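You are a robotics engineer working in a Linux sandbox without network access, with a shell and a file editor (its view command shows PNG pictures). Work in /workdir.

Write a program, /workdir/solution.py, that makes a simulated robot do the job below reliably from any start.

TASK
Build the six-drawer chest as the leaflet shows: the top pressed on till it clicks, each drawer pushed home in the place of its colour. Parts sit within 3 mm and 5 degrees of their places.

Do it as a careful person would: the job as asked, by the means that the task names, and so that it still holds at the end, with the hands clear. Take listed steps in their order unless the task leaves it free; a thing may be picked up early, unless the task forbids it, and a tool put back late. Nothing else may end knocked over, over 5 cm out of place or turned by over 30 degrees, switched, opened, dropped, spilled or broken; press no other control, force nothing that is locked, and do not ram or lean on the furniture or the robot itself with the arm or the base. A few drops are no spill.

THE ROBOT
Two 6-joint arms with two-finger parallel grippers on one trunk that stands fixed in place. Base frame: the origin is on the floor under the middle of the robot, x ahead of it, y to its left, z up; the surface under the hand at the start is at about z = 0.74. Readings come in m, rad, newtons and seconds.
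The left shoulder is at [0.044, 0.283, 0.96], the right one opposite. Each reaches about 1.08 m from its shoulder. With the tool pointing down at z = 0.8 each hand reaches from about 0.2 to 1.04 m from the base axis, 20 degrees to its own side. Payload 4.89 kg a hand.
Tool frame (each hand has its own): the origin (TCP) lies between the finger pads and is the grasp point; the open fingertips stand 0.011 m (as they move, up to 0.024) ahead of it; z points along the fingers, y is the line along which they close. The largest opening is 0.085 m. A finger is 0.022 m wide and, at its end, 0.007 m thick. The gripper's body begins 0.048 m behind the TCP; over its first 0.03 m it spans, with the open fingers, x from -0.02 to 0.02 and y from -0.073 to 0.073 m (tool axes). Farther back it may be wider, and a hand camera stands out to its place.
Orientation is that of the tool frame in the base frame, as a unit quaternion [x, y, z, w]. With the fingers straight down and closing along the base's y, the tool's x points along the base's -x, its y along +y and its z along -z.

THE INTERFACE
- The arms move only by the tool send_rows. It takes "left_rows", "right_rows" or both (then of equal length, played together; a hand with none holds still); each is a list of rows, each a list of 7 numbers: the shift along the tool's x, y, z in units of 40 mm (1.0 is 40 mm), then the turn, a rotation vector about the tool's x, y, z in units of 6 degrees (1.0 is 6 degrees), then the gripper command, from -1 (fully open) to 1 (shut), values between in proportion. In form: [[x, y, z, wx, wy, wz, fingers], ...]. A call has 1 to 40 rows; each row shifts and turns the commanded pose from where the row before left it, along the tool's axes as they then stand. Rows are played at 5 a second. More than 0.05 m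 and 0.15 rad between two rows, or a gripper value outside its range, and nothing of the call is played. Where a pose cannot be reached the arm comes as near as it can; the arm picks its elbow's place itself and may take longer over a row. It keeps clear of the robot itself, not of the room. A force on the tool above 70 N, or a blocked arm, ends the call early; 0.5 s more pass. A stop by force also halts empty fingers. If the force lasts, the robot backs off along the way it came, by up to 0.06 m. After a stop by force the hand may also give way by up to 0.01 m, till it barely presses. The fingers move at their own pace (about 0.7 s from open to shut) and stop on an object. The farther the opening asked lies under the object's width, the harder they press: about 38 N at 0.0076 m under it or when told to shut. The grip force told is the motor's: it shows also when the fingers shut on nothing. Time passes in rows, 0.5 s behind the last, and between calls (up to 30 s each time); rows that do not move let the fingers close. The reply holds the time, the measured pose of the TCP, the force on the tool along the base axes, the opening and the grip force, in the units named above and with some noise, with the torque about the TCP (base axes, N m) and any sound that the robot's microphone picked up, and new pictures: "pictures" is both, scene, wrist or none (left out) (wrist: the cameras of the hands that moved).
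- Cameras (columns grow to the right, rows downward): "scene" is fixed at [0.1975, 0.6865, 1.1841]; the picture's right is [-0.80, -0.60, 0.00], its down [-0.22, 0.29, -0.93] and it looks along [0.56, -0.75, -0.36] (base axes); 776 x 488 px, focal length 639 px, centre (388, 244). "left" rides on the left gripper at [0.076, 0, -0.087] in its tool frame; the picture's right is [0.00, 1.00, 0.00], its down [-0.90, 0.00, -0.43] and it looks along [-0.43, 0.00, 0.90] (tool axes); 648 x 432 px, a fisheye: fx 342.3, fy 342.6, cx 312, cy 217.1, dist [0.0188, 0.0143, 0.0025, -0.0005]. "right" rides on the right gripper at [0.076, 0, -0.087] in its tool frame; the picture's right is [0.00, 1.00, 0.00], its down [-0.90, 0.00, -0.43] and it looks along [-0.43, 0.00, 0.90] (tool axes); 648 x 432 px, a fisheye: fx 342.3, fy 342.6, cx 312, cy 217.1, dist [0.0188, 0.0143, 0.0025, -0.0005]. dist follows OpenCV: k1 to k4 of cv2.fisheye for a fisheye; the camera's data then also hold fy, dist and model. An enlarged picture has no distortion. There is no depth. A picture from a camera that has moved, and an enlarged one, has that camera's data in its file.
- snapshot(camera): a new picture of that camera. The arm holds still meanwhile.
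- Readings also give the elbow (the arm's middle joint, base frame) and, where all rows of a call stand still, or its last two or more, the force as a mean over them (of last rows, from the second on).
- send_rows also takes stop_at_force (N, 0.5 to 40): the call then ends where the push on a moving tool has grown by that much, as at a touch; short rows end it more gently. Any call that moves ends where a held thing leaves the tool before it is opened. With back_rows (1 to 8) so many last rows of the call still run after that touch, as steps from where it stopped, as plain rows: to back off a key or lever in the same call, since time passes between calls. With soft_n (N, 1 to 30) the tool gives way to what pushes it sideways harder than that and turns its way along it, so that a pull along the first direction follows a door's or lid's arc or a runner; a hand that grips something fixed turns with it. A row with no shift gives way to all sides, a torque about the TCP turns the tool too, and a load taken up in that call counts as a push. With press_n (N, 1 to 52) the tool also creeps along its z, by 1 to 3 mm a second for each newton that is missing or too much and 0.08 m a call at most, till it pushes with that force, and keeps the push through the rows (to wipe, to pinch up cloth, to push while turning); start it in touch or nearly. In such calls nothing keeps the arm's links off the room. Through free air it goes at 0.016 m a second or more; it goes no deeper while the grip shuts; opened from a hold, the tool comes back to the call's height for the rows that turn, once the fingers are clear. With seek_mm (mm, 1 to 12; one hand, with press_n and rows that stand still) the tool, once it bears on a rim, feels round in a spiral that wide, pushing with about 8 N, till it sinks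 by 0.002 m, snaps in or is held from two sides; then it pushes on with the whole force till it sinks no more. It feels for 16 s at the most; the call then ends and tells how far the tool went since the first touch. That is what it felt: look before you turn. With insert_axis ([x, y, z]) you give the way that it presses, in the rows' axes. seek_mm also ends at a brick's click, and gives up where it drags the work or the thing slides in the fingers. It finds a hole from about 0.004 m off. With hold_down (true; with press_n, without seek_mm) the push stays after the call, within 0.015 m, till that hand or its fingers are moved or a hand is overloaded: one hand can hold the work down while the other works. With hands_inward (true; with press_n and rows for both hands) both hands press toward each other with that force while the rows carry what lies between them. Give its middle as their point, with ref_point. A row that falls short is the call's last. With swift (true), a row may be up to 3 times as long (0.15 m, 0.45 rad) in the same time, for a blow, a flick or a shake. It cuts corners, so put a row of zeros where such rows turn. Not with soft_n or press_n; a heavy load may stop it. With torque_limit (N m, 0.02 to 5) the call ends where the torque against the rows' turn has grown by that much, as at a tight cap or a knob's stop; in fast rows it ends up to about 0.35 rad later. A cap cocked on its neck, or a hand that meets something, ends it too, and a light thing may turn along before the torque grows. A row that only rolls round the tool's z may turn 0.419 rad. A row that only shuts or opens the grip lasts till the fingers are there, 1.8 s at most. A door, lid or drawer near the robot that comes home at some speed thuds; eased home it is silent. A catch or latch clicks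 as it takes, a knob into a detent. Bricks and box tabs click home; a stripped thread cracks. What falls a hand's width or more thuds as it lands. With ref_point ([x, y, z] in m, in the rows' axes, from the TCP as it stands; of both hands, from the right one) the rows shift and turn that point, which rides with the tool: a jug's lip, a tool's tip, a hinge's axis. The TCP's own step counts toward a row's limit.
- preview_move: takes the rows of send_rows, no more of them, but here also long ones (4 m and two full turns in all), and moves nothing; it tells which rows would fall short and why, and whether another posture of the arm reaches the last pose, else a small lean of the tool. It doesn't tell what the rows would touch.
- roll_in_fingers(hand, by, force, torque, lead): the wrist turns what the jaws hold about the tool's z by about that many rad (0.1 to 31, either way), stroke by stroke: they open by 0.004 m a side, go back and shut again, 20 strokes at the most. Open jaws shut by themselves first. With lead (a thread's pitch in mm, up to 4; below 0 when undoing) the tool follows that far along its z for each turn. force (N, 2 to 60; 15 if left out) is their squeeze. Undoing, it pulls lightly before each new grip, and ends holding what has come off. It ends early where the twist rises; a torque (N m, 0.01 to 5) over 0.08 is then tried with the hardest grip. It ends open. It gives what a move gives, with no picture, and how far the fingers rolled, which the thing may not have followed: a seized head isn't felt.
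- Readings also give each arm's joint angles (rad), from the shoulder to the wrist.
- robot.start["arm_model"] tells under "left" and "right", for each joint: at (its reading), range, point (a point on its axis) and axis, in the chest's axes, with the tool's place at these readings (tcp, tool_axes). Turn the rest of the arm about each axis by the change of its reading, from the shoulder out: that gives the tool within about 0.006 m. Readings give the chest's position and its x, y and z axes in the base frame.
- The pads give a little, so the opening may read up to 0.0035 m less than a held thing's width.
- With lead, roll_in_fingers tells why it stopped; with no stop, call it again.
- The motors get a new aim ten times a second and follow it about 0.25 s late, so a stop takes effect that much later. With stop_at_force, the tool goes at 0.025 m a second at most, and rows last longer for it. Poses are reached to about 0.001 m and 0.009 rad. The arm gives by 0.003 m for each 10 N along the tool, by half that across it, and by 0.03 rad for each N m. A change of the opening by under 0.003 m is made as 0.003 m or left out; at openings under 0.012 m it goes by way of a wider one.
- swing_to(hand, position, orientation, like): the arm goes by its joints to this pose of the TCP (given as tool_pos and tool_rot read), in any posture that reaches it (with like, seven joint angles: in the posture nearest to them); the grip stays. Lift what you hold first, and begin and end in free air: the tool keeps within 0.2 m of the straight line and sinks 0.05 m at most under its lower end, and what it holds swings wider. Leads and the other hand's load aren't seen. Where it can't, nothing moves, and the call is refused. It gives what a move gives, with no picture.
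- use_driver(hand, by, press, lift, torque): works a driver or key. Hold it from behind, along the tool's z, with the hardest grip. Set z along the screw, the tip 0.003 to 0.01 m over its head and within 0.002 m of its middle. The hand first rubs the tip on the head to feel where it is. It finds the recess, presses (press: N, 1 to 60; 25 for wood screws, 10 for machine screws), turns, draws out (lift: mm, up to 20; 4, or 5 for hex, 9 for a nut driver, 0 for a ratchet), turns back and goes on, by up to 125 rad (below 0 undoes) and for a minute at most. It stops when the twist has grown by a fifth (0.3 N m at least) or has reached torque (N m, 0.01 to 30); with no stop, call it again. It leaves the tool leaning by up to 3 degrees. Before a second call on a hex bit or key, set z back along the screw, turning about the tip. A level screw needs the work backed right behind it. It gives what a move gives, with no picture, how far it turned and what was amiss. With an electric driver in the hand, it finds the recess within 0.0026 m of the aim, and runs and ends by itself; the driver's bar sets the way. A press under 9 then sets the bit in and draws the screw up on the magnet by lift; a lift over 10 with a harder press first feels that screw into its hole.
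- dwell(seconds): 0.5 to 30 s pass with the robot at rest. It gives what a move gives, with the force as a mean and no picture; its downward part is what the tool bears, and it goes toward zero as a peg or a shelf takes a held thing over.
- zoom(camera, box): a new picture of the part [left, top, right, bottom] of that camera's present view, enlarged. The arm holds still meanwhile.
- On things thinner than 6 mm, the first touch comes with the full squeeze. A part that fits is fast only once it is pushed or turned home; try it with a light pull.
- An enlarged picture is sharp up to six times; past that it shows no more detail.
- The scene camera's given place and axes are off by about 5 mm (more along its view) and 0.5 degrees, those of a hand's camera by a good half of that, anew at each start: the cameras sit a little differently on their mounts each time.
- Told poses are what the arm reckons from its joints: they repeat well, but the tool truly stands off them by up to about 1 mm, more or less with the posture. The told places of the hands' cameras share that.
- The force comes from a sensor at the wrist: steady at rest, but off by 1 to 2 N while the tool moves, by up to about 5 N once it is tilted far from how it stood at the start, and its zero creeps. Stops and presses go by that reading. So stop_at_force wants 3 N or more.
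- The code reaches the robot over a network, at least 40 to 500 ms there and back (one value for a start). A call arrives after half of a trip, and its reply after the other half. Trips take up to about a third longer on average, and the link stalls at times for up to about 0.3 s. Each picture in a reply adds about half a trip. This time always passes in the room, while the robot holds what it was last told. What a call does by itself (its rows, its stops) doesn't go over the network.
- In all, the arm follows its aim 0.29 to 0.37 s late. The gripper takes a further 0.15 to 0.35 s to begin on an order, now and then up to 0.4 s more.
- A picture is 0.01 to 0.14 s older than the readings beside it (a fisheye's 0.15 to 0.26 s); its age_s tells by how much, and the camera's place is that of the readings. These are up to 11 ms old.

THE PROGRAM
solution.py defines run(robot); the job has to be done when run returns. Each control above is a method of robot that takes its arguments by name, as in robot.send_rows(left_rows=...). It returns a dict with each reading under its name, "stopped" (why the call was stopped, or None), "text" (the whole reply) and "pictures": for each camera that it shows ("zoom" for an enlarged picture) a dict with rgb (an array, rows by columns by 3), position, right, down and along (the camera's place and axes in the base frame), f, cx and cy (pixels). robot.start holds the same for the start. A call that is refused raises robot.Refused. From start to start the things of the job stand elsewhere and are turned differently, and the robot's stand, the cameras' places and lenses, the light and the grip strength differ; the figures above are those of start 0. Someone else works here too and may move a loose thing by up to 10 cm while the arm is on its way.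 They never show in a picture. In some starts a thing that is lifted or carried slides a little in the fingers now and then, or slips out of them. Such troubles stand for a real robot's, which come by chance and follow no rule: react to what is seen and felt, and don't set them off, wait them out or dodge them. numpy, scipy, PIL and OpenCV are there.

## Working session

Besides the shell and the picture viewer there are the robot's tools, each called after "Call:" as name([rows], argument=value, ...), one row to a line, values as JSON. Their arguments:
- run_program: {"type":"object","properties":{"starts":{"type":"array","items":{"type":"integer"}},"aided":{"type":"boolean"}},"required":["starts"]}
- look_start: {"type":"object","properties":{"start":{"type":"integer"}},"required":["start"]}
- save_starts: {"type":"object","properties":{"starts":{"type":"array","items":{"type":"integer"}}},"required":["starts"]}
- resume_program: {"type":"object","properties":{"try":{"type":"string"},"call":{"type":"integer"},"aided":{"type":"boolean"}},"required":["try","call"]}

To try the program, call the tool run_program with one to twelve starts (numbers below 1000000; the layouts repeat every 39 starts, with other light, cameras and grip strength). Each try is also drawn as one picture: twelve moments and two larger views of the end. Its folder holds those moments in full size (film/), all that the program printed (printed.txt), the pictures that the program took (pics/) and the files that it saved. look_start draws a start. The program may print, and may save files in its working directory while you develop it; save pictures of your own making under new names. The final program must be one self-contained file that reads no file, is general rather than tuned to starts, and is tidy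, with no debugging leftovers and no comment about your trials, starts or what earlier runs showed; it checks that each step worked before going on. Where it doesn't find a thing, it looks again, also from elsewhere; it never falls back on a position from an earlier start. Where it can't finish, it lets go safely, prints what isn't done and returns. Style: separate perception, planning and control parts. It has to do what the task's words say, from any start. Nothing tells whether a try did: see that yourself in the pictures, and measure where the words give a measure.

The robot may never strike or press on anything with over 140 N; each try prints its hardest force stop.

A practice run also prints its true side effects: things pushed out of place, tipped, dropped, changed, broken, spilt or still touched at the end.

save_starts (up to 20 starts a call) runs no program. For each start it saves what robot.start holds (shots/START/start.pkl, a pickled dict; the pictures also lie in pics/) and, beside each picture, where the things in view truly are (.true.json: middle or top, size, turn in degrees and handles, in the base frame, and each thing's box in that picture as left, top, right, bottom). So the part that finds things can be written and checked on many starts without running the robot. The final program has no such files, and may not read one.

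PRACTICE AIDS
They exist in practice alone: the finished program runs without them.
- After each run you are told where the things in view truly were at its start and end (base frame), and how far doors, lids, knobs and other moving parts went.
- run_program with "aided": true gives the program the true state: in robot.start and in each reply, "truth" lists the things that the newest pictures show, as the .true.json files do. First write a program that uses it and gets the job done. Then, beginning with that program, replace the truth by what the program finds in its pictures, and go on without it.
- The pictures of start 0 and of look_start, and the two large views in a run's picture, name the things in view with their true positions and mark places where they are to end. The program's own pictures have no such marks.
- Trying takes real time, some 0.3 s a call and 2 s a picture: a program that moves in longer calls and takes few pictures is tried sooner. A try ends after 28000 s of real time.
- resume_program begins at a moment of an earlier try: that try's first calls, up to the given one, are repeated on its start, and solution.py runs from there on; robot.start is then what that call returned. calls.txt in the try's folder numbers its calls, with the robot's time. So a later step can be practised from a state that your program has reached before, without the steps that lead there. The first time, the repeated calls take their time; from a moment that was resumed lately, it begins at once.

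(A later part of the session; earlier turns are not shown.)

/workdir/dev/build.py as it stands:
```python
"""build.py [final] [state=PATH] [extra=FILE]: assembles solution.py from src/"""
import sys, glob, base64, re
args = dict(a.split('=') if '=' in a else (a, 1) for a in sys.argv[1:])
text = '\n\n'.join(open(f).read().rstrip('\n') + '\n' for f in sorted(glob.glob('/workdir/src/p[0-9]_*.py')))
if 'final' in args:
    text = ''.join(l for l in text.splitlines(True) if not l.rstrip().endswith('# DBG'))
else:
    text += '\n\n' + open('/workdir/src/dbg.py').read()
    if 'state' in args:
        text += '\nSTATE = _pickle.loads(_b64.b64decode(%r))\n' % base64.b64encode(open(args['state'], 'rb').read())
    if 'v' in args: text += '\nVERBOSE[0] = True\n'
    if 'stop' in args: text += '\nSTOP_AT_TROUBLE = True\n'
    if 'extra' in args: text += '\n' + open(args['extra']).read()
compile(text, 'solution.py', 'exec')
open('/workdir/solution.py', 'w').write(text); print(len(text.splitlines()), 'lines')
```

```bash
cd /workdir && head -14 runs/045_start390017/log.txt | grep -v resting | cut -c1-120; grep -c "candidate frame" runs/045_start390017/log.txt runs/037_start60/log.txt; grep "candidate frame" runs/037_start60/log.txt runs/045_start390017/log.txt | cut -c1-140; grep -B1 "seat top" runs/038_start123/log.txt runs/045_start390012/log.txt runs/037_start60/log.txt | cut -c1-150; cat src/p7_build.py
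```

```text
[  16]   candidate frame (816.54 -116.72 751.46 | 0.00 -0.00 0.25) 0.74
[  78] frame (816.44 -119.38 754.57 | -0.00 -0.00 -0.02) [np.float64(0.64), np.float64(0.8), np.float64(0.86), np.float6
[  78] mounts ['(0.99 4.24 -3.27 | 0.33 0.13 0.15)', '(-1.93 3.75 -6.72 | -0.03 -0.23 0.09)']
[  94]     #27 t=64 left [ 755.  -119.   907.2] err [0. 0. 0.] [0. 0. 0.] F [2.  0.9 1.9] T [-0.08, 0.29, -0.11] gap 0.0
[ 100] felt left True -2.83 [1.48 1.34 0.82]
[ 118]     #34 t=84 right [ 754.8 -119.5  907.7] err [0. 0. 0.] [0. 0. 0.] F [1.  0.5 2. ] T [-0.07, 0.18, -0.08] gap 0.
[ 123] felt right True -2.33 [0.81 0.25 0.62]
[ 127] frame (816.33 -119.28 751.98 | -0.00 -0.00 -0.02) [np.float64(0.63), np.float64(0.8), np.float64(0.86), np.float6
[ 127] mounts ['(1.03 2.09 -1.88 | 0.33 0.13 0.15)', '(-1.90 2.10 -5.02 | -0.02 -0.23 0.08)']
[ 135]   leaflet cluster [319. 392.] 1473 [[1, 2], [2, 0], [0, 1]] 0.5
[ 137]   leaflet cluster [322. 328.] 11624 [[1, 2], [2, 0], [0, 1]] 0.6
[ 141]   leaflet cluster [335. 402.] 1876 [[1, 2], [2, 0], [0, 1]] 0.46
[ 144]   leaflet cluster [307. 337.] 14288 [[1, 2], [2, 0], [0, 1]] 0.61
runs/045_start390017/log.txt:1
runs/037_start60/log.txt:1
runs/037_start60/log.txt:[  14]   candidate frame (865.03 -122.86 752.53 | -0.00 -0.00 -0.11) 0.67
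runs/045_start390017/log.txt:[  16]   candidate frame (816.54 -116.72 751.46 | 0.00 -0.00 0.25) 0.74
runs/038_start123/log.txt-[ 812]     fits [(0.79, 0.79), (0.79, 0.79), (0.79, 0.79), (0.79, 0.79), (0.79, 0.79), (0.16, 0.16), (0.15, 0.15), (0.17, 0.
runs/038_start123/log.txt:[ 812]   seat top 1.0 (0.05 -0.06 1.65 | -0.03 0.08 0.17) frame (816.73 -19.63 751.88 | -0.00 0.00 -0.07)
--
runs/038_start123/log.txt-[ 848]     fits [(0.79, 0.79), (0.79, 0.79), (0.79, 0.79), (0.79, 0.79), (0.79, 0.79), (0.16, 0.16), (0.16, 0.16), (0.16, 0.
runs/038_start123/log.txt:[ 848]   seat top 1.0 (-0.32 0.03 0.40 | -0.05 0.08 0.16) frame (816.94 -19.78 752.10 | -0.00 0.00 -0.07)
--
runs/045_start390012/log.txt-[ 802]     fits [(0.82, 0.82)]
runs/045_start390012/log.txt:[ 802]   seat top 1.0 (0.04 0.13 1.24 | -0.09 0.05 0.25) frame (867.05 -120.82 752.24 | -0.00 -0.00 0.25)
--
runs/045_start390012/log.txt-[ 833]     fits [(0.8, 0.8)]
runs/045_start390012/log.txt:[ 833]   seat top 1.0 (-0.32 0.11 -0.13 | -0.10 0.03 0.17) frame (867.34 -120.86 752.40 | -0.00 -0.00 0.27)
--
runs/037_start60/log.txt-[ 694]     fits [(0.8, 0.8)]
runs/037_start60/log.txt:[ 694]   seat top 1.0 (-0.10 0.42 1.32 | -0.03 0.07 0.06) frame (866.19 -120.26 752.26 | -0.00 -0.00 -0.07)
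--
runs/037_start60/log.txt-[ 717]     fits [(0.83, 0.83)]
runs/037_start60/log.txt:[ 717]   seat top 1.0 (-0.24 0.05 -0.23 | -0.01 0.05 0.02) frame (866.32 -120.24 752.21 | -0.00 -0.00 -0.07)
class Builder:
    """Carries out the steps of the leaflet."""

    ATTEMPTS = 6

    def __init__(self, robot):
        self.cell = Cell(robot)
        self.scene, self.survey, self.handler = self.cell.scene, Survey(self.cell), Handler(self.cell)
        self.done = {}              # for each finished step's title, the arm and the part
        self.clicks_before_top = 0

    def at(self, relative):
        return self.scene.frame.pose @ relative

    def carry_out(self, step):
        """Builds one part in, or checks one that was built in before.

        After trouble it frees the hands, looks at all parts afresh and tries again.
        """
        arm, part = self.done.pop(step.title, (None, None))
        for attempt in range(self.ATTEMPTS):
            try:
                if attempt:
                    self.stand_down()
                if part is None or part.seat is None:
                    if attempt:
                        checkpoint(self.cell, "stood down")  # DBG
                        self.survey.find_parts()
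                        checkpoint(self.cell, "surveyed again")  # DBG
                    arm, part = self.set_in(step)
                self.bring_home(arm, part, step)
                self.done[step.title] = arm, part
                return
            except Trouble as trouble:
                print(f"{step.title}: {trouble}")
                debug_print("TROUBLE", trouble)  # DBG
                if STOP_AT_TROUBLE: raise  # DBG
        raise Trouble(f"{step.title} did not go in")

    def set_in(self, step):
        """Fetches a part and leaves it in or on its place; gives the arm and the part."""
        insert = {TOP: self.insert_top, SHELF: self.feed_in, DRAWER: self.feed_in}.get(step.shape, self.insert_plate)
        arm = self.fetch(step)
        part = arm.held
        checkpoint(self.cell, "fetched")  # DBG
        try:
            insert(arm, step)
        except Lost as lost:
            if np.linalg.norm(offset(self.at(step.seat), lost.last_pose)[0]) > 125:
                raise
            print(f"{step.title}: {lost} at its place")
            part.pose = lost.last_pose
            self.handler.release(arm, away=70 * step.outward)
        return arm, part

    def stand_down(self):
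        """Puts down what a hand holds, and brings both hands away from the work."""
        arms = self.cell.arms.values()
        for arm in arms:
            if arm.held:
                try:
                    self.handler.put_back(arm)
                except Trouble as trouble:
                    print(f"On putting a part back: {trouble}")
        for arm in arms:
            if arm.held:
                self.handler.lay_down(arm)
        for arm in arms:
            self.cell.park(arm)

    def withdraw(self):
        """Ends with empty hands, clear of the work; a hand that cannot put its part down lets go where it is."""
        for attempt in range(3):
            try:
                for arm in self.cell.arms.values():
                    if arm.held and attempt == 2:
                        self.handler.release(arm)
                return self.stand_down()
            except Trouble as trouble:
                print(f"On withdrawing: {trouble}")

    def fetch(self, step):
        """Takes up a part for the step, one that has fallen first, so that it can be carried in; gives the arm.

        A drawer that no hand can take the right way round is first put down in front of the chest.
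        """
        scene, handler = self.scene, self.handler
        parts = [part for part in scene.loose() if step.suits(part)]
        if not parts:
            raise Trouble("the part for it is not to be seen")
        if step.shape in (SHELF, DRAWER):
            parts = self.clear_lane(step) or parts
        grips, places = BUILDING_GRIPS[step.shape], [self.at(step.seat) @ place for place in way_in(step)]
        for level in (False, True):
            group = [part for part in parts if scene.rests_level(part) == level]
            arm = handler.take(group, grips, places)
            if not arm and group and step.shape is DRAWER:
                drawer = handler.move_drawer(group, scene.free_places([*map(self.at, TURNING_PLACES)], group))
                arm = drawer and handler.take([drawer], grips, places)
            arm = arm or handler.take_and_pass(group, grips, places)
            if not arm and group and step.shape is BACK:
                arm = handler.scoop_and_pass(*group, grips, places)
            if arm:
                return arm
        raise Trouble("no hand can take the part where it lies and bring it to its place")

    def clear_lane(self, step):
        """Moves aside the drawers that lie in front of the step's opening, but for one that is to go in there."""
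        space = lane(step).at(self.scene.frame.pose)
        blocking = [part for part in self.scene.loose() if part.shape is DRAWER and part.hull.clearance(space) < 0]
        wanted = [part for part in blocking if step.suits(part)][:1]
        for drawer in blocking:
            if drawer not in wanted:
                places = self.scene.free_places([*map(self.at, SPARE_PLACES)], [drawer], space)
                if not self.handler.move_drawer([drawer], places):
                    raise Trouble(f"no hand can move the {drawer.name} out of the way")
        return wanted

    def insert_plate(self, arm, step):
        part, handler, seat = arm.held, self.handler, step.seat
        self.thread(arm, seat, [self.at(seat) @ place for place in way_in(step)])
        # The fingers cannot follow the back sheet quite to the floor; it slides down the last bit by itself.
        lowest = -1.5 if step.shape is UPRIGHT else next(
            (z for z in range(40) if handler.room(arm, arm.tool_for(self.at(seat) @ shift(z=z)), 14, part) > 1.5), 40)
        arm.feel(arm.tool_for(self.at(seat) @ shift(z=lowest)), force=8, step=5)
        debug_print("  down", lowest, describe(inverse(self.at(seat)) @ part.pose), arm.force)  # DBG
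        handler.release(arm, arm.grip.width + 12, (0, 0, 40))

    def thread(self, arm, seat, places):
        """Threads the held plate into its two grooves, one corner after the other."""
        part, helper = arm.held, self.cell.other(arm)
        half = part.shape.solid.halves[:, 0].max()
        corners = np.array([(-half, 0, 0), (half, 0, 0)])
        hand_end = np.sign(arm.grip.tool[0, 3] - 1)
        tilt = np.degrees(1.75 / half)

        def entering(along, aside, height, tilt):
            """The plate over the grooves, with the corner under the hand lower than the other."""
            return (self.at(seat) @ shift(-hand_end * along, aside, POST_TOP - FLOOR + height)
                    @ about((hand_end * half, 0, 0), turn(y=hand_end * tilt)))

        self.cell.travel(arm, arm.tool_for(entering(0, 0, 18, tilt)))
        across = -helper.side * (80 if part.shape is UPRIGHT else 40)
        self.cell.go_to_view(helper, entering(0, 0, 30, 0)[:3, 3], 300, across, 40)
        region = transform(entering(0, 0, 0, 0), grid((-half - 15, half + 15), (-15, 15), (-30, 125)))
        self.handler.gauge(arm, region, helper, places)
        for aside in (0, 0, 0.5, -0.5, 0.9, -0.9, 0.5, -0.5):
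            arm.move(arm.tool_for(entering(0.7, aside, 4, tilt)), step=10)
            self.handler.gauge(arm, region, helper, places)
            arm.settle(entering(0.7, aside, 3, tilt), corners, (0.4, 0.25, 0.6))
            stages = ((0.7, -4.5, tilt), (-0.7, -4.5, tilt), (-0.3, -7, 0), (0, -20, 0))
            way = [arm.tool_for(entering(along, aside, height, lean)) for along, height, lean in stages]
            met = arm.feel(*way, force=3.5, step=1)
            debug_print("  threaded", not met, transform(inverse(entering(0, 0, 0, 0)) @ part.pose, corners).round(2).tolist(), arm.force)  # DBG
            if not met:
                return
            arm.move(shift(z=entering(0, 0, 8, 0)[2, 3] - part.pose[2, 3]) @ arm.aim, step=4)
            self.handler.gauge(arm, region, helper, places)
        raise Trouble(f"the {part.name} does not go into its grooves")

    def insert_top(self, arm, step):
        """Lowers the top onto its two pins."""
        part, helper = arm.held, self.cell.other(arm)
        holes = grid((-57.3,), (-65.8, 65.8), (0,))
        region = transform(self.at(step.seat), grid((-65, 65), (-85, 85), (-50, 25)))
        self.cell.travel(arm, arm.tool_for(self.at(step.seat) @ shift(z=24)))
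        self.cell.go_to_view(helper, self.at(step.seat)[:3, 3], 300, -80 * helper.side, 40)
        self.clicks_before_top = self.cell.clicks
        for x, y in ((0, 0), (0, 0), (0.6, 0), (-0.6, 0), (0, 0.6), (0, -0.6)):
            self.handler.gauge(arm, region, helper, [self.at(step.seat)])
            arm.settle(self.at(step.seat) @ shift(x, y, 11), holes, (0.5, 0.5, 1))
            arm.feel(arm.tool_for(self.at(step.seat) @ shift(x, y, -2)), force=5, step=1)
            debug_print("  down", describe(inverse(self.at(step.seat)) @ part.pose), arm.force)  # DBG
            self.handler.gauge(arm, region, helper)
            if np.abs(transform(inverse(self.at(step.seat)) @ part.pose, holes) - holes).max() < 3:
                return self.handler.release(arm, away=(0, 0, 40))
            arm.move(shift(z=15) @ arm.aim, step=5)
        raise Trouble("the top does not go onto its pins")

    def feed_in(self, arm, step):
        """Feeds a shelf or a drawer into its opening, as far as the fingers can follow."""
        part = arm.held
        start, ready, *inward = feeding_path(step)
        region = transform(self.at(step.seat), grid((-110, 0), (-60, 60), (-12, 75)))
        self.handler.lower(arm, self.at(step.seat) @ start)
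        for aside, higher in ((0, 0), (0, 0), (0, 1), (0, -1), (0.8, 0), (-0.8, 0)):
            self.handler.gauge(arm, region, places=[self.at(step.seat) @ place for place in way_in(step)])
            opening = self.at(step.seat) @ shift(0, aside, higher)
            arm.settle(opening @ ready, grid((0, 112), (0,), (0,)), (1, 0.5, 0.7))
            met = arm.feel(*(arm.tool_for(opening @ place) for place in inward), force=4, step=3)
            debug_print("  slid", met, describe(inverse(self.at(step.seat)) @ part.pose), arm.force)  # DBG
            if not met:
                arm.feel(shift(z=0.3 - inward[-1][2, 3] - higher) @ arm.aim, force=3, step=2)
                return self.handler.release(arm, away=(-70, 0, 10))
            arm.move(shift(x=(opening @ start)[0, 3] - part.pose[0, 3]) @ arm.aim, step=5)
        raise Trouble(f"the {part.name} does not go into its opening")

    def standing_out(self, arm, part, step):
        """Looks how far a part stands out of its seat; zero where it is home."""
        scene, seat = self.scene, self.at(step.seat)
        expected = float(np.clip(offset(seat, part.pose)[0] @ step.outward, 0, 70))
        distances = [0 if part.shape is BACK else expected, *range(0, 72, 8)]
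        outer_end = part.shape.outer_edges(step.outward, 45)[:, :3]
        region = np.vstack([transform(seat @ pose(out * step.outward), outer_end) for out in (-25, expected + 25)])
        self.cell.park(self.cell.other(arm))
        for yaw, pitch in ((-20 * arm.side, 20), (0, 35), (20 * arm.side, 20), (-45 * arm.side, 35)):
            self.cell.go_to_view(arm, region.mean(0), 260, yaw, pitch)
            chest, seen = scene.chest(part), Body(part.shape, seat)
            views = [self.cell.look(arm, region)]
            there = fit_inserted(seen, step.seat, step.outward, distances, chest, views, scene.loose(part))
            distance, angle = offset(chest.pose @ step.seat, seen.pose)
            out = distance @ step.outward
            debug_print("  seat", part.name, float(there), describe(inverse(chest.pose @ step.seat) @ seen.pose), "frame", describe(chest.pose))  # DBG
            debug_draw("seat " + part.name, views, [seen, chest], scene.loose(part))  # DBG
            if there and np.linalg.norm(distance - out * step.outward) < 4 and np.linalg.norm(angle) < 4:
                out *= out > step.tolerance
                part.seat = step.seat @ pose(out * step.outward)
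                scene.move_frame(chest.pose)
                return out
        part.seat = None
        raise Trouble(f"the {part.name} is not seen in its place")

    def top_clicked(self):
        return self.cell.clicks > self.clicks_before_top

    def bring_home(self, arm, part, step):
        """Pushes a part till it is seen to sit in its place, and the top till it clicks as well."""
        for attempt in range(4):
            out = self.standing_out(arm, part, step)
            if not out and (part.shape is not TOP or self.top_clicked()):
                return
            self.push(arm, part, step, out, attempt)
        raise Trouble(f"the {part.name} does not go home")

    def push(self, arm, part, step, out, attempt):
        """Pushes a part home with the shut fingers, harder at each attempt."""
        def tool(distance):
            return self.at(step.seat) @ pose(distance * step.outward) @ touch

        touch = max(pushing_poses(part.shape), key=lambda each: round(min(
            self.handler.ease_at(arm, part, [self.at(step.seat) @ pose(distance * step.outward) @ each
                                             for distance in (0, out + 20)], 0), 2), 1))
        arm.set_opening(0)
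        self.cell.travel(arm, tool(out + 20))
        arm.feel(tool(3), force=5 + 3 * attempt, step=4)
        arm.feel(tool(-0.7), force=4 + 3 * attempt, step=1)
        debug_print("  pushed", (inverse(self.at(step.seat)) @ arm.tool @ inverse(touch))[:3, 3].round(1), arm.force)  # DBG
        if part.shape is TOP and not self.top_clicked():
            arm.press((0, 0, -15 - 4 * attempt), force=40)
        part.pose = self.at(step.seat)
        arm.move(tool(55), step=15)
        arm.set_opening(68)


def run(robot):
    robot = debug_robot(robot)  # DBG
    builder = Builder(robot)
    steps = []
    if STATE: builder.survey.run = lambda: restore(builder, STATE)  # DBG
    try:
        builder.survey.run()
        checkpoint(builder.cell, "surveyed")  # DBG
        steps = leaflet_steps(builder.scene.colours)
        # Work on one drawer may shift another, so they are all gone over a second time.
        for step in steps + [step for step in steps if step.shape is DRAWER]:
            if step.title in builder.done and len(builder.done) < 15: continue  # DBG
            debug_print("STEP", step.title, step.colour)  # DBG
            builder.carry_out(step)
            checkpoint(builder.cell, "placed")  # DBG
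    except Exception as trouble:    # whatever it is, the hands have to end empty and clear
        print(f"Stopping: {trouble}")
        import traceback; debug_print(traceback.format_exc())  # DBG
        if STOP_AT_TROUBLE: raise  # DBG
    builder.withdraw()
    left_over = [step.title for step in steps if step.title not in builder.done] if steps else ["the whole chest"]
    print(f"Not done: {', '.join(left_over)}" if left_over else "The chest is built.")
```

```bash
cd /workdir && python3 dev/build.py final && cp solution.py dev/solution_v22.py && rm -rf dev/src_v22 && cp -r src dev/src_v22 && awk 'length>120' solution.py | wc -l && python3 dev/build.py
```

```text
2498 lines
0
2616 lines
```

Call:
run_program(starts=[197,390005,184,183,390024,160,780009,207,165,780028])

```text
start 197: the program ran to its end; ended at 1426 s after 690 calls; force stops 0; side effects: none; picture: runs/046_start197/film.png
truly, at the start (base frame, m): ribbed upright middle [0.9, 0.14, 0.811], turned -90.0 degrees; ribbed upright middle [0.9, 0.202, 0.811], turned -90.0 degrees; ribbed upright middle [0.9, 0.264, 0.811], turned -90.0 degrees; back sheet middle [0.88, 0.341, 0.811], turned 0.0 degrees; chest shelf middle [0.722, 0.102, 0.763], turned -90.0 degrees; chest shelf middle [0.722, 0.188, 0.763], turned -90.0 degrees; chest shelf middle [0.722, 0.274, 0.763], turned -90.0 degrees; chest shelf middle [0.722, 0.36, 0.763], turned -90.0 degrees; small yellow drawer middle [0.899, -0.262, 0.77], turned -90.0 degrees; small blue drawer middle [0.729, -0.17, 0.77], turned -90.0 degrees; small blue drawer middle [0.908, -0.417, 0.77], turned -81.0 degrees; small red drawer middle [0.899, -0.17, 0.77], turned -90.0 degrees; small red drawer middle [0.687, -0.414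, 0.77], turned -76.0 degrees; small yellow drawer middle [0.729, -0.262, 0.77], turned -90.0 degrees; chest top middle [0.711, -0.02, 0.77], turned -90.0 degrees
truly, at the end (base frame, m): ribbed upright middle [0.866, -0.086, 0.821], turned -90.0 degrees; ribbed upright middle [0.866, -0.02, 0.821], turned -90.0 degrees; ribbed upright middle [0.865, 0.045, 0.821], turned -90.0 degrees; back sheet middle [0.922, -0.02, 0.821], turned -90.0 degrees; chest shelf middle [0.863, 0.012, 0.799], turned -90.0 degrees; chest shelf middle [0.863, -0.054, 0.799], turned -90.0 degrees; chest shelf middle [0.864, 0.013, 0.84], turned -90.0 degrees; chest shelf middle [0.863, -0.053, 0.84], turned -90.0 degrees; small yellow drawer middle [0.852, 0.013, 0.78], turned -90.0 degrees; small blue drawer middle [0.852, -0.052, 0.78], turned -90.0 degrees; small blue drawer middle [0.852, 0.013, 0.821], turned -90.0 degrees; small red drawer middle [0.852, -0.053, 0.821], turned -90.0 degrees; small red drawer middle [0.852, 0.013, 0.862], turned -90.0 degrees; small yellow drawer middle [0.851, -0.053, 0.862], turned -90.0 degrees; chest top middle [0.867, -0.02, 0.9], turned -90.0 degrees
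the upper right shelf: the shelf slipped out of the left hand
the upper right shelf: the shelf slipped out of the left hand
the top right drawer: the yellow drawer slipped out of the right hand
The chest is built.

start 390005: the program ran to its end; ended at 1287 s after 561 calls; force stops 0; side effects: none; picture: runs/046_start390005/film.png
truly, at the start (base frame, m): ribbed upright middle [0.9, 0.14, 0.811], turned -90.0 degrees; ribbed upright middle [0.9, 0.202, 0.811], turned -90.0 degrees; ribbed upright middle [0.9, 0.264, 0.811], turned -90.0 degrees; back sheet middle [0.88, 0.341, 0.811], turned 0.0 degrees; chest shelf middle [0.722, 0.102, 0.763], turned -90.0 degrees; chest shelf middle [0.722, 0.188, 0.763], turned -90.0 degrees; chest shelf middle [0.722, 0.274, 0.763], turned -90.0 degrees; chest shelf middle [0.722, 0.36, 0.763], turned -90.0 degrees; small yellow drawer middle [0.899, -0.262, 0.77], turned -90.0 degrees; small blue drawer middle [0.729, -0.17, 0.77], turned -90.0 degrees; small blue drawer middle [0.947, -0.408, 0.77], turned -8.0 degrees; small red drawer middle [0.875, -0.174, 0.77], turned 86.0 degrees; small red drawer middle [0.719, -0.407, 0.77], turned -23.0 degrees; small yellow drawer middle [0.693, -0.27, 0.77], turned 85.0 degrees; chest top middle [0.711, -0.02, 0.77], turned -90.0 degrees; chest kit board middle [0.805, -0.02, 0.758], turned -90.0 degrees
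truly, at the end (base frame, m): ribbed upright middle [0.866, -0.086, 0.821], turned -90.0 degrees; ribbed upright middle [0.866, -0.02, 0.821], turned -90.0 degrees; ribbed upright middle [0.866, 0.046, 0.821], turned -90.0 degrees; back sheet middle [0.922, -0.02, 0.821], turned -90.0 degrees; chest shelf middle [0.864, 0.013, 0.799], turned -90.0 degrees; chest shelf middle [0.864, -0.054, 0.799], turned -90.0 degrees; chest shelf middle [0.864, 0.013, 0.84], turned -90.0 degrees; chest shelf middle [0.864, -0.054, 0.84], turned -90.0 degrees; small yellow drawer middle [0.852, 0.012, 0.78], turned -90.0 degrees; small blue drawer middle [0.852, -0.053, 0.78], turned -90.0 degrees; small blue drawer middle [0.852, 0.012, 0.821], turned -90.0 degrees; small red drawer middle [0.852, -0.053, 0.821], turned -90.0 degrees; small red drawer middle [0.852, 0.013, 0.862], turned -90.0 degrees; small yellow drawer middle [0.852, -0.052, 0.862], turned -90.0 degrees; chest top middle [0.867, -0.02, 0.901], turned -90.0 degrees
The chest is built.

start 184: the program ran to its end; ended at 1056 s after 488 calls; force stops 0; side effects: none; picture: runs/046_start184/film.png
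truly, at the start (base frame, m): ribbed upright middle [0.85, 0.04, 0.811], turned -90.0 degrees; ribbed upright middle [0.85, 0.102, 0.811], turned -90.0 degrees; ribbed upright middle [0.85, 0.164, 0.811], turned -90.0 degrees; back sheet middle [0.83, 0.241, 0.811], turned 0.0 degrees; chest shelf middle [0.672, 0.002, 0.763], turned -90.0 degrees; chest shelf middle [0.672, 0.088, 0.763], turned -90.0 degrees; chest shelf middle [0.672, 0.174, 0.763], turned -90.0 degrees; chest shelf middle [0.672, 0.26, 0.763], turned -90.0 degrees; small yellow drawer middle [0.849, -0.362, 0.77], turned -90.0 degrees; small blue drawer middle [0.679, -0.27, 0.77], turned -90.0 degrees; small blue drawer middle [0.859, -0.526, 0.77], turned -179.0 degrees; small red drawer middle [0.849, -0.27, 0.77], turned -90.0 degrees; small red drawer middle [0.693, -0.483, 0.77], turned 114.0 degrees; small yellow drawer middle [0.679, -0.362, 0.77], turned -90.0 degrees; chest top middle [0.661, -0.12, 0.77], turned -90.0 degrees; chest kit board middle [0.755, -0.12, 0.758], turned -90.0 degrees
truly, at the end (base frame, m): ribbed upright middle [0.816, -0.186, 0.821], turned -90.0 degrees; ribbed upright middle [0.816, -0.12, 0.821], turned -90.0 degrees; ribbed upright middle [0.816, -0.054, 0.821], turned -90.0 degrees; back sheet middle [0.872, -0.12, 0.821], turned -90.0 degrees; chest shelf middle [0.814, -0.087, 0.799], turned -90.0 degrees; chest shelf middle [0.814, -0.153, 0.799], turned -90.0 degrees; chest shelf middle [0.814, -0.088, 0.84], turned -90.0 degrees; chest shelf middle [0.814, -0.153, 0.84], turned -90.0 degrees; small yellow drawer middle [0.803, -0.087, 0.78], turned -90.0 degrees; small blue drawer middle [0.802, -0.153, 0.78], turned -90.0 degrees; small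 blue drawer middle [0.802, -0.086, 0.821], turned -90.0 degrees; small red drawer middle [0.802, -0.086, 0.862], turned -90.0 degrees; small red drawer middle [0.802, -0.153, 0.821], turned -90.0 degrees; small yellow drawer middle [0.803, -0.153, 0.862], turned -90.0 degrees; chest top middle [0.817, -0.12, 0.901], turned -90.0 degrees
The chest is built.

start 183: the program ran to its end; ended at 1328 s after 544 calls; force stops 0; side effects: none; picture: runs/046_start183/film.png
truly, at the start (base frame, m): ribbed upright middle [0.9, -0.01, 0.811], turned -90.0 degrees; ribbed upright middle [0.9, 0.052, 0.811], turned -90.0 degrees; ribbed upright middle [0.9, 0.114, 0.811], turned -90.0 degrees; back sheet middle [0.88, 0.191, 0.811], turned 0.0 degrees; chest shelf middle [0.722, -0.048, 0.763], turned -90.0 degrees; chest shelf middle [0.722, 0.038, 0.763], turned -90.0 degrees; chest shelf middle [0.722, 0.124, 0.763], turned -90.0 degrees; chest shelf middle [0.722, 0.21, 0.763], turned -90.0 degrees; small yellow drawer middle [0.9, -0.412, 0.77], turned -90.0 degrees; small blue drawer middle [0.73, -0.32, 0.77], turned -90.0 degrees; small blue drawer middle [0.836, -0.5, 0.77], turned 93.0 degrees; small red drawer middle [0.9, -0.32, 0.77], turned -90.0 degrees; small red drawer middle [0.837, -0.594, 0.77], turned 89.0 degrees; small yellow drawer middle [0.641, -0.501, 0.77], turned -172.0 degrees; chest top middle [0.711, -0.17, 0.77], turned -90.0 degrees
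truly, at the end (base frame, m): ribbed upright middle [0.866, -0.236, 0.821], turned -90.0 degrees; ribbed upright middle [0.866, -0.17, 0.821], turned -90.0 degrees; ribbed upright middle [0.866, -0.104, 0.821], turned -90.0 degrees; back sheet middle [0.922, -0.17, 0.821], turned -90.0 degrees; chest shelf middle [0.864, -0.137, 0.799], turned -90.0 degrees; chest shelf middle [0.864, -0.204, 0.799], turned -90.0 degrees; chest shelf middle [0.864, -0.138, 0.84], turned -90.0 degrees; chest shelf middle [0.864, -0.203, 0.84], turned -90.0 degrees; small yellow drawer middle [0.853, -0.137, 0.78], turned -90.0 degrees; small blue drawer middle [0.852, -0.203, 0.78], turned -90.0 degrees; small blue drawer middle [0.852, -0.137, 0.821], turned -90.0 degrees; small red drawer middle [0.852, -0.137, 0.862], turned -90.0 degrees; small red drawer middle [0.852, -0.202, 0.821], turned -90.0 degrees; small yellow drawer middle [0.853, -0.202, 0.862], turned -90.0 degrees; chest top middle [0.867, -0.17, 0.9], turned -90.0 degrees
The chest is built.

start 390024: the program ran to its end; ended at 1098 s after 512 calls; force stops 0; side effects: none; picture: runs/046_start390024/film.png
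truly, at the start (base frame, m): ribbed upright middle [0.85, 0.09, 0.811], turned -90.0 degrees; ribbed upright middle [0.85, 0.152, 0.811], turned -90.0 degrees; ribbed upright middle [0.85, 0.214, 0.811], turned -90.0 degrees; back sheet middle [0.83, 0.291, 0.811], turned 0.0 degrees; chest shelf middle [0.672, 0.052, 0.763], turned -90.0 degrees; chest shelf middle [0.672, 0.138, 0.763], turned -90.0 degrees; chest shelf middle [0.672, 0.224, 0.763], turned -90.0 degrees; chest shelf middle [0.672, 0.31, 0.763], turned -90.0 degrees; small yellow drawer middle [0.849, -0.312, 0.77], turned -90.0 degrees; small blue drawer middle [0.679, -0.22, 0.77], turned -90.0 degrees; small blue drawer middle [0.849, -0.404, 0.77], turned -90.0 degrees; small red drawer middle [0.849, -0.22, 0.77], turned -90.0 degrees; small red drawer middle [0.617, -0.48, 0.77], turned -109.0 degrees; small yellow drawer middle [0.639, -0.316, 0.77], turned 86.0 degrees; chest top middle [0.661, -0.07, 0.77], turned -90.0 degrees; chest frame middle [0.816, -0.07, 0.821], turned -90.0 degrees
truly, at the end (base frame, m): ribbed upright middle [0.816, -0.136, 0.821], turned -90.0 degrees; ribbed upright middle [0.816, -0.07, 0.821], turned -90.0 degrees; ribbed upright middle [0.815, -0.004, 0.821], turned -90.0 degrees; back sheet middle [0.872, -0.07, 0.821], turned -90.0 degrees; chest shelf middle [0.813, -0.037, 0.799], turned -90.0 degrees; chest shelf middle [0.813, -0.104, 0.799], turned -90.0 degrees; chest shelf middle [0.814, -0.038, 0.84], turned -90.0 degrees; chest shelf middle [0.814, -0.104, 0.84], turned -90.0 degrees; small yellow drawer middle [0.802, -0.038, 0.78], turned -90.0 degrees; small blue drawer middle [0.802, -0.104, 0.78], turned -90.0 degrees; small blue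 drawer middle [0.802, -0.038, 0.821], turned -90.0 degrees; small red drawer middle [0.802, -0.037, 0.862], turned -90.0 degrees; small red drawer middle [0.802, -0.103, 0.821], turned -90.0 degrees; small yellow drawer middle [0.802, -0.103, 0.862], turned -90.0 degrees; chest top middle [0.817, -0.07, 0.901], turned -90.0 degrees
The chest is built.

start 160: the program ran to its end; ended at 1260 s after 545 calls; force stops 0; side effects: none; picture: runs/046_start160/film.png
truly, at the start (base frame, m): ribbed upright middle [0.9, 0.14, 0.811], turned -90.0 degrees; ribbed upright middle [0.9, 0.202, 0.811], turned -90.0 degrees; ribbed upright middle [0.9, 0.264, 0.811], turned -90.0 degrees; back sheet middle [0.88, 0.341, 0.811], turned 0.0 degrees; chest shelf middle [0.722, 0.102, 0.763], turned -90.0 degrees; chest shelf middle [0.722, 0.188, 0.763], turned -90.0 degrees; chest shelf middle [0.722, 0.274, 0.763], turned -90.0 degrees; chest shelf middle [0.722, 0.36, 0.763], turned -90.0 degrees; small yellow drawer middle [0.899, -0.262, 0.77], turned -90.0 degrees; small blue drawer middle [0.729, -0.17, 0.77], turned -90.0 degrees; small blue drawer middle [0.899, -0.354, 0.77], turned -90.0 degrees; small red drawer middle [0.899, -0.17, 0.77], turned -90.0 degrees; small red drawer middle [0.767, -0.387, 0.77], turned 2.0 degrees; small yellow drawer middle [0.664, -0.285, 0.77], turned -161.0 degrees; chest top middle [0.711, -0.02, 0.77], turned -90.0 degrees; chest kit board middle [0.805, -0.02, 0.758], turned -90.0 degrees
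truly, at the end (base frame, m): ribbed upright middle [0.865, -0.086, 0.821], turned -90.0 degrees; ribbed upright middle [0.865, -0.02, 0.821], turned -90.0 degrees; ribbed upright middle [0.865, 0.045, 0.821], turned -90.0 degrees; back sheet middle [0.922, -0.02, 0.821], turned -90.0 degrees; chest shelf middle [0.863, 0.013, 0.799], turned -90.0 degrees; chest shelf middle [0.862, -0.054, 0.799], turned -91.0 degrees; chest shelf middle [0.863, 0.012, 0.84], turned -90.0 degrees; chest shelf middle [0.863, -0.054, 0.84], turned -90.0 degrees; small yellow drawer middle [0.852, 0.012, 0.78], turned -90.0 degrees; small blue drawer middle [0.852, -0.053, 0.78], turned -90.0 degrees; small blue drawer middle [0.852, 0.013, 0.821], turned -90.0 degrees; small red drawer middle [0.851, 0.012, 0.862], turned -90.0 degrees; small red drawer middle [0.852, -0.054, 0.821], turned -90.0 degrees; small yellow drawer middle [0.851, -0.053, 0.862], turned -90.0 degrees; chest top middle [0.866, -0.02, 0.9], turned -90.0 degrees
the top left drawer: the red drawer slipped out of the right hand
The chest is built.

start 780009: the program ran to its end; ended at 1133 s after 560 calls; force stops 0; side effects: none; picture: runs/046_start780009/film.png
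truly, at the start (base frame, m): ribbed upright middle [0.9, 0.14, 0.811], turned -90.0 degrees; ribbed upright middle [0.9, 0.202, 0.811], turned -90.0 degrees; ribbed upright middle [0.9, 0.264, 0.811], turned -90.0 degrees; back sheet middle [0.88, 0.341, 0.811], turned 0.0 degrees; chest shelf middle [0.722, 0.102, 0.763], turned -90.0 degrees; chest shelf middle [0.722, 0.188, 0.763], turned -90.0 degrees; chest shelf middle [0.722, 0.274, 0.763], turned -90.0 degrees; chest shelf middle [0.722, 0.36, 0.763], turned -90.0 degrees; small yellow drawer middle [0.9, -0.262, 0.77], turned -90.0 degrees; small blue drawer middle [0.73, -0.17, 0.77], turned -90.0 degrees; small blue drawer middle [0.901, -0.423, 0.77], turned 56.0 degrees; small red drawer middle [0.9, -0.17, 0.77], turned -90.0 degrees; small red drawer middle [0.742, -0.429, 0.77], turned -120.0 degrees; small yellow drawer middle [0.73, -0.262, 0.77], turned -90.0 degrees; chest top middle [0.711, -0.02, 0.77], turned -90.0 degrees
truly, at the end (base frame, m): ribbed upright middle [0.865, -0.086, 0.821], turned -90.0 degrees; ribbed upright middle [0.865, -0.02, 0.821], turned -90.0 degrees; ribbed upright middle [0.866, 0.046, 0.821], turned -90.0 degrees; back sheet middle [0.922, -0.02, 0.821], turned -90.0 degrees; chest shelf middle [0.863, 0.013, 0.799], turned -90.0 degrees; chest shelf middle [0.863, -0.053, 0.799], turned -90.0 degrees; chest shelf middle [0.864, 0.012, 0.84], turned -90.0 degrees; chest shelf middle [0.863, -0.053, 0.84], turned -90.0 degrees; small yellow drawer middle [0.852, 0.013, 0.78], turned -90.0 degrees; small blue drawer middle [0.852, -0.053, 0.78], turned -90.0 degrees; small blue drawer middle [0.852, 0.013, 0.821], turned -90.0 degrees; small red drawer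 middle [0.852, 0.012, 0.862], turned -90.0 degrees; small red drawer middle [0.852, -0.054, 0.821], turned -90.0 degrees; small yellow drawer middle [0.851, -0.053, 0.862], turned -90.0 degrees; chest top middle [0.867, -0.02, 0.9], turned -90.0 degrees
the upper right shelf: the shelf slipped out of the left hand
The chest is built.

start 207: the program ran to its end; ended at 1268 s after 623 calls; force stops 0; side effects: none; picture: runs/046_start207/film.png
truly, at the start (base frame, m): ribbed upright middle [0.9, 0.04, 0.811], turned -90.0 degrees; ribbed upright middle [0.9, 0.102, 0.811], turned -90.0 degrees; ribbed upright middle [0.9, 0.164, 0.811], turned -90.0 degrees; back sheet middle [0.88, 0.241, 0.811], turned 0.0 degrees; chest shelf middle [0.722, 0.002, 0.763], turned -90.0 degrees; chest shelf middle [0.722, 0.088, 0.763], turned -90.0 degrees; chest shelf middle [0.722, 0.174, 0.763], turned -90.0 degrees; chest shelf middle [0.722, 0.26, 0.763], turned -90.0 degrees; small yellow drawer middle [0.896, -0.393, 0.77], turned -93.0 degrees; small blue drawer middle [0.729, -0.27, 0.77], turned -90.0 degrees; small blue drawer middle [0.925, -0.513, 0.77], turned 156.0 degrees; small red drawer middle [0.899, -0.27, 0.77], turned -90.0 degrees; small red drawer middle [0.747, -0.493, 0.77], turned -72.0 degrees; small yellow drawer middle [0.729, -0.362, 0.77], turned -90.0 degrees; chest top middle [0.711, -0.12, 0.77], turned -90.0 degrees; chest kit board middle [0.805, -0.12, 0.758], turned -90.0 degrees
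truly, at the end (base frame, m): ribbed upright middle [0.866, -0.186, 0.821], turned -90.0 degrees; ribbed upright middle [0.866, -0.121, 0.821], turned -90.0 degrees; ribbed upright middle [0.866, -0.055, 0.821], turned -90.0 degrees; back sheet middle [0.922, -0.12, 0.821], turned -90.0 degrees; chest shelf middle [0.864, -0.087, 0.799], turned -90.0 degrees; chest shelf middle [0.863, -0.154, 0.799], turned -90.0 degrees; chest shelf middle [0.863, -0.087, 0.84], turned -90.0 degrees; chest shelf middle [0.863, -0.153, 0.84], turned -90.0 degrees; small yellow drawer middle [0.852, -0.088, 0.78], turned -90.0 degrees; small blue drawer middle [0.852, -0.153, 0.78], turned -90.0 degrees; small blue drawer middle [0.852, -0.087, 0.821], turned -90.0 degrees; small red drawer middle [0.852, -0.087, 0.862], turned -90.0 degrees; small red drawer middle [0.852, -0.153, 0.821], turned -90.0 degrees; small yellow drawer middle [0.851, -0.154, 0.862], turned -90.0 degrees; chest top middle [0.867, -0.12, 0.9], turned -90.0 degrees
the top: the top slipped out of the right hand
the bottom left drawer: the yellow drawer slipped out of the right hand
The chest is built.

start 165: the program ran to its end; ended at 1307 s after 552 calls; force stops 0; side effects: none; picture: runs/046_start165/film.png
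truly, at the start (base frame, m): ribbed upright middle [0.9, 0.14, 0.811], turned -90.0 degrees; ribbed upright middle [0.9, 0.202, 0.811], turned -90.0 degrees; ribbed upright middle [0.9, 0.264, 0.811], turned -90.0 degrees; back sheet middle [0.88, 0.341, 0.811], turned 0.0 degrees; chest shelf middle [0.722, 0.102, 0.763], turned -90.0 degrees; chest shelf middle [0.722, 0.188, 0.763], turned -90.0 degrees; chest shelf middle [0.722, 0.274, 0.763], turned -90.0 degrees; chest shelf middle [0.722, 0.36, 0.763], turned -90.0 degrees; small yellow drawer middle [0.899, -0.262, 0.77], turned -90.0 degrees; small blue drawer middle [0.729, -0.17, 0.77], turned -90.0 degrees; small blue drawer middle [0.901, -0.423, 0.77], turned 56.0 degrees; small red drawer middle [0.899, -0.17, 0.77], turned -90.0 degrees; small red drawer middle [0.742, -0.429, 0.77], turned -120.0 degrees; small yellow drawer middle [0.729, -0.262, 0.77], turned -90.0 degrees; chest top middle [0.711, -0.02, 0.77], turned -90.0 degrees
truly, at the end (base frame, m): ribbed upright middle [0.866, -0.086, 0.821], turned -90.0 degrees; ribbed upright middle [0.866, -0.02, 0.821], turned -91.0 degrees; ribbed upright middle [0.866, 0.046, 0.821], turned -90.0 degrees; back sheet middle [0.922, -0.02, 0.821], turned -90.0 degrees; chest shelf middle [0.863, 0.013, 0.799], turned -90.0 degrees; chest shelf middle [0.863, -0.054, 0.799], turned -90.0 degrees; chest shelf middle [0.864, 0.012, 0.84], turned -90.0 degrees; chest shelf middle [0.864, -0.053, 0.84], turned -90.0 degrees; small yellow drawer middle [0.851, -0.053, 0.862], turned -90.0 degrees; small blue drawer middle [0.852, -0.053, 0.78], turned -90.0 degrees; small blue drawer middle [0.852, 0.013, 0.821], turned -90.0 degrees; small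 red drawer middle [0.852, 0.013, 0.862], turned -90.0 degrees; small red drawer middle [0.852, -0.053, 0.821], turned -90.0 degrees; small yellow drawer middle [0.852, 0.013, 0.78], turned -90.0 degrees; chest top middle [0.867, -0.02, 0.9], turned -90.0 degrees
the bottom left drawer: the yellow drawer is no longer where it was
The chest is built.

start 780028: the program ran to its end; ended at 1085 s after 522 calls; force stops 0; side effects: none; picture: runs/046_start780028/film.png
truly, at the start (base frame, m): ribbed upright middle [0.85, 0.04, 0.811], turned -90.0 degrees; ribbed upright middle [0.85, 0.102, 0.811], turned -90.0 degrees; ribbed upright middle [0.85, 0.164, 0.811], turned -90.0 degrees; back sheet middle [0.83, 0.241, 0.811], turned 0.0 degrees; chest shelf middle [0.672, 0.002, 0.763], turned -90.0 degrees; chest shelf middle [0.672, 0.088, 0.763], turned -90.0 degrees; chest shelf middle [0.672, 0.174, 0.763], turned -90.0 degrees; chest shelf middle [0.672, 0.26, 0.763], turned -90.0 degrees; small yellow drawer middle [0.849, -0.362, 0.77], turned -90.0 degrees; small blue drawer middle [0.679, -0.27, 0.77], turned -90.0 degrees; small blue drawer middle [0.859, -0.526, 0.77], turned -179.0 degrees; small red drawer middle [0.849, -0.27, 0.77], turned -90.0 degrees; small red drawer middle [0.693, -0.483, 0.77], turned 114.0 degrees; small yellow drawer middle [0.679, -0.362, 0.77], turned -90.0 degrees; chest top middle [0.661, -0.12, 0.77], turned -90.0 degrees; chest kit board middle [0.755, -0.12, 0.758], turned -90.0 degrees
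truly, at the end (base frame, m): ribbed upright middle [0.816, -0.186, 0.821], turned -90.0 degrees; ribbed upright middle [0.816, -0.121, 0.821], turned -90.0 degrees; ribbed upright middle [0.815, -0.054, 0.821], turned -90.0 degrees; back sheet middle [0.872, -0.12, 0.821], turned -90.0 degrees; chest shelf middle [0.814, -0.087, 0.799], turned -90.0 degrees; chest shelf middle [0.814, -0.154, 0.799], turned -90.0 degrees; chest shelf middle [0.813, -0.087, 0.84], turned -90.0 degrees; chest shelf middle [0.813, -0.153, 0.84], turned -90.0 degrees; small yellow drawer middle [0.802, -0.087, 0.78], turned -90.0 degrees; small blue drawer middle [0.802, -0.153, 0.78], turned -90.0 degrees; small blue drawer middle [0.802, -0.088, 0.821], turned -90.0 degrees; small red drawer middle [0.802, -0.088, 0.862], turned -90.0 degrees; small red drawer middle [0.802, -0.153, 0.821], turned -90.0 degrees; small yellow drawer middle [0.802, -0.153, 0.862], turned -90.0 degrees; chest top middle [0.817, -0.12, 0.9], turned -90.0 degrees
the back sheet: the back sheet slipped out of the left hand
The chest is built.
```

```bash
cd /workdir && python3 dev/build.py final && cmp solution.py dev/solution_v22.py && python3 -c "import ast;ast.parse(open('solution.py').read())" && (python3 -m pyflakes solution.py 2>&1 | head); grep -n -i "DBG\|debug\|checkpoint\|pickle\|imwrite\|imread\|open(\|truth\|start [0-9]\|trial" solution.py; diff dev/solution_v20.py solution.py
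```

```text
2498 lines
python3.13: No module named pyflakes
409c409,415
< def colour_masks(rgb):
---
> def white_balance(rgb):
>     """The gains that undo a camera's colour cast, from a wide picture: board, table and floor mix to a warm grey."""
>     gains = (1.09, 1, 0.86) / rgb.mean((0, 1))
>     return np.float32(gains / gains.min())
> 
> 
> def colour_masks(rgb, gains):
411c417
<     red, green, blue = cv2.GaussianBlur(rgb, (0, 0), 0.8).astype(np.float32).transpose(2, 0, 1) + 4
---
>     red, green, blue = np.minimum(gains * cv2.GaussianBlur(rgb, (0, 0), 0.8), 255).transpose(2, 0, 1) + 4
428a435
>         self.gains = white_balance(self.lens["rgb"])
460c467
<         self.colours = colour_masks(self.rgb)
---
>         self.colours = colour_masks(self.rgb, camera.gains)
688c695,696
<     at least must. Shelves are shiny: they look white only as long as they lie level.
---
>     at least must. Only views that face the back sheet count for it: edge-on, any straight line would
>     pass for it. Shelves are shiny: they look white only as long as they lie level.
694c702
<             if fallen:
---
>             if fallen or shape is BACK:
769a778,788
> def facing(body, views):
>     return [view for view in views if faces(view, body.shape, body.pose[None])[0]]
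> 
> 
> def outline_support(body, views, others, least):
>     """A body's support, where both its length and its width have to show."""
>     edges = body.shape.edges
>     return np.sqrt(np.prod([support(body, views, others, edges[edges[:, 3 + axis] > 0.999], least)
>                             for axis in np.flatnonzero(body.shape.normal == 0)]))
> 
> 
883a903,904
>         if shape is BACK:
>             rating = min(rating, outline_support(body, facing(body, views), others, least=0.3))
935,936c956,957
<     """Refines the pose of a part that may lie anyhow; gives its support, which needs its length and its width."""
<     views = [view for view in views if faces(view, body.shape, body.pose[None])[0]]
---
>     """Refines the pose of a part that may lie anyhow; gives its support."""
>     views = facing(body, views)
940,942c961
<     edges = body.shape.edges
<     return np.sqrt(np.prod([support(body, views, others, edges[edges[:, 3 + axis] > 0.999], least=0.6)
<                             for axis in np.flatnonzero(body.shape.normal == 0)]))
---
>     return outline_support(body, views, others, least=0.6)
```

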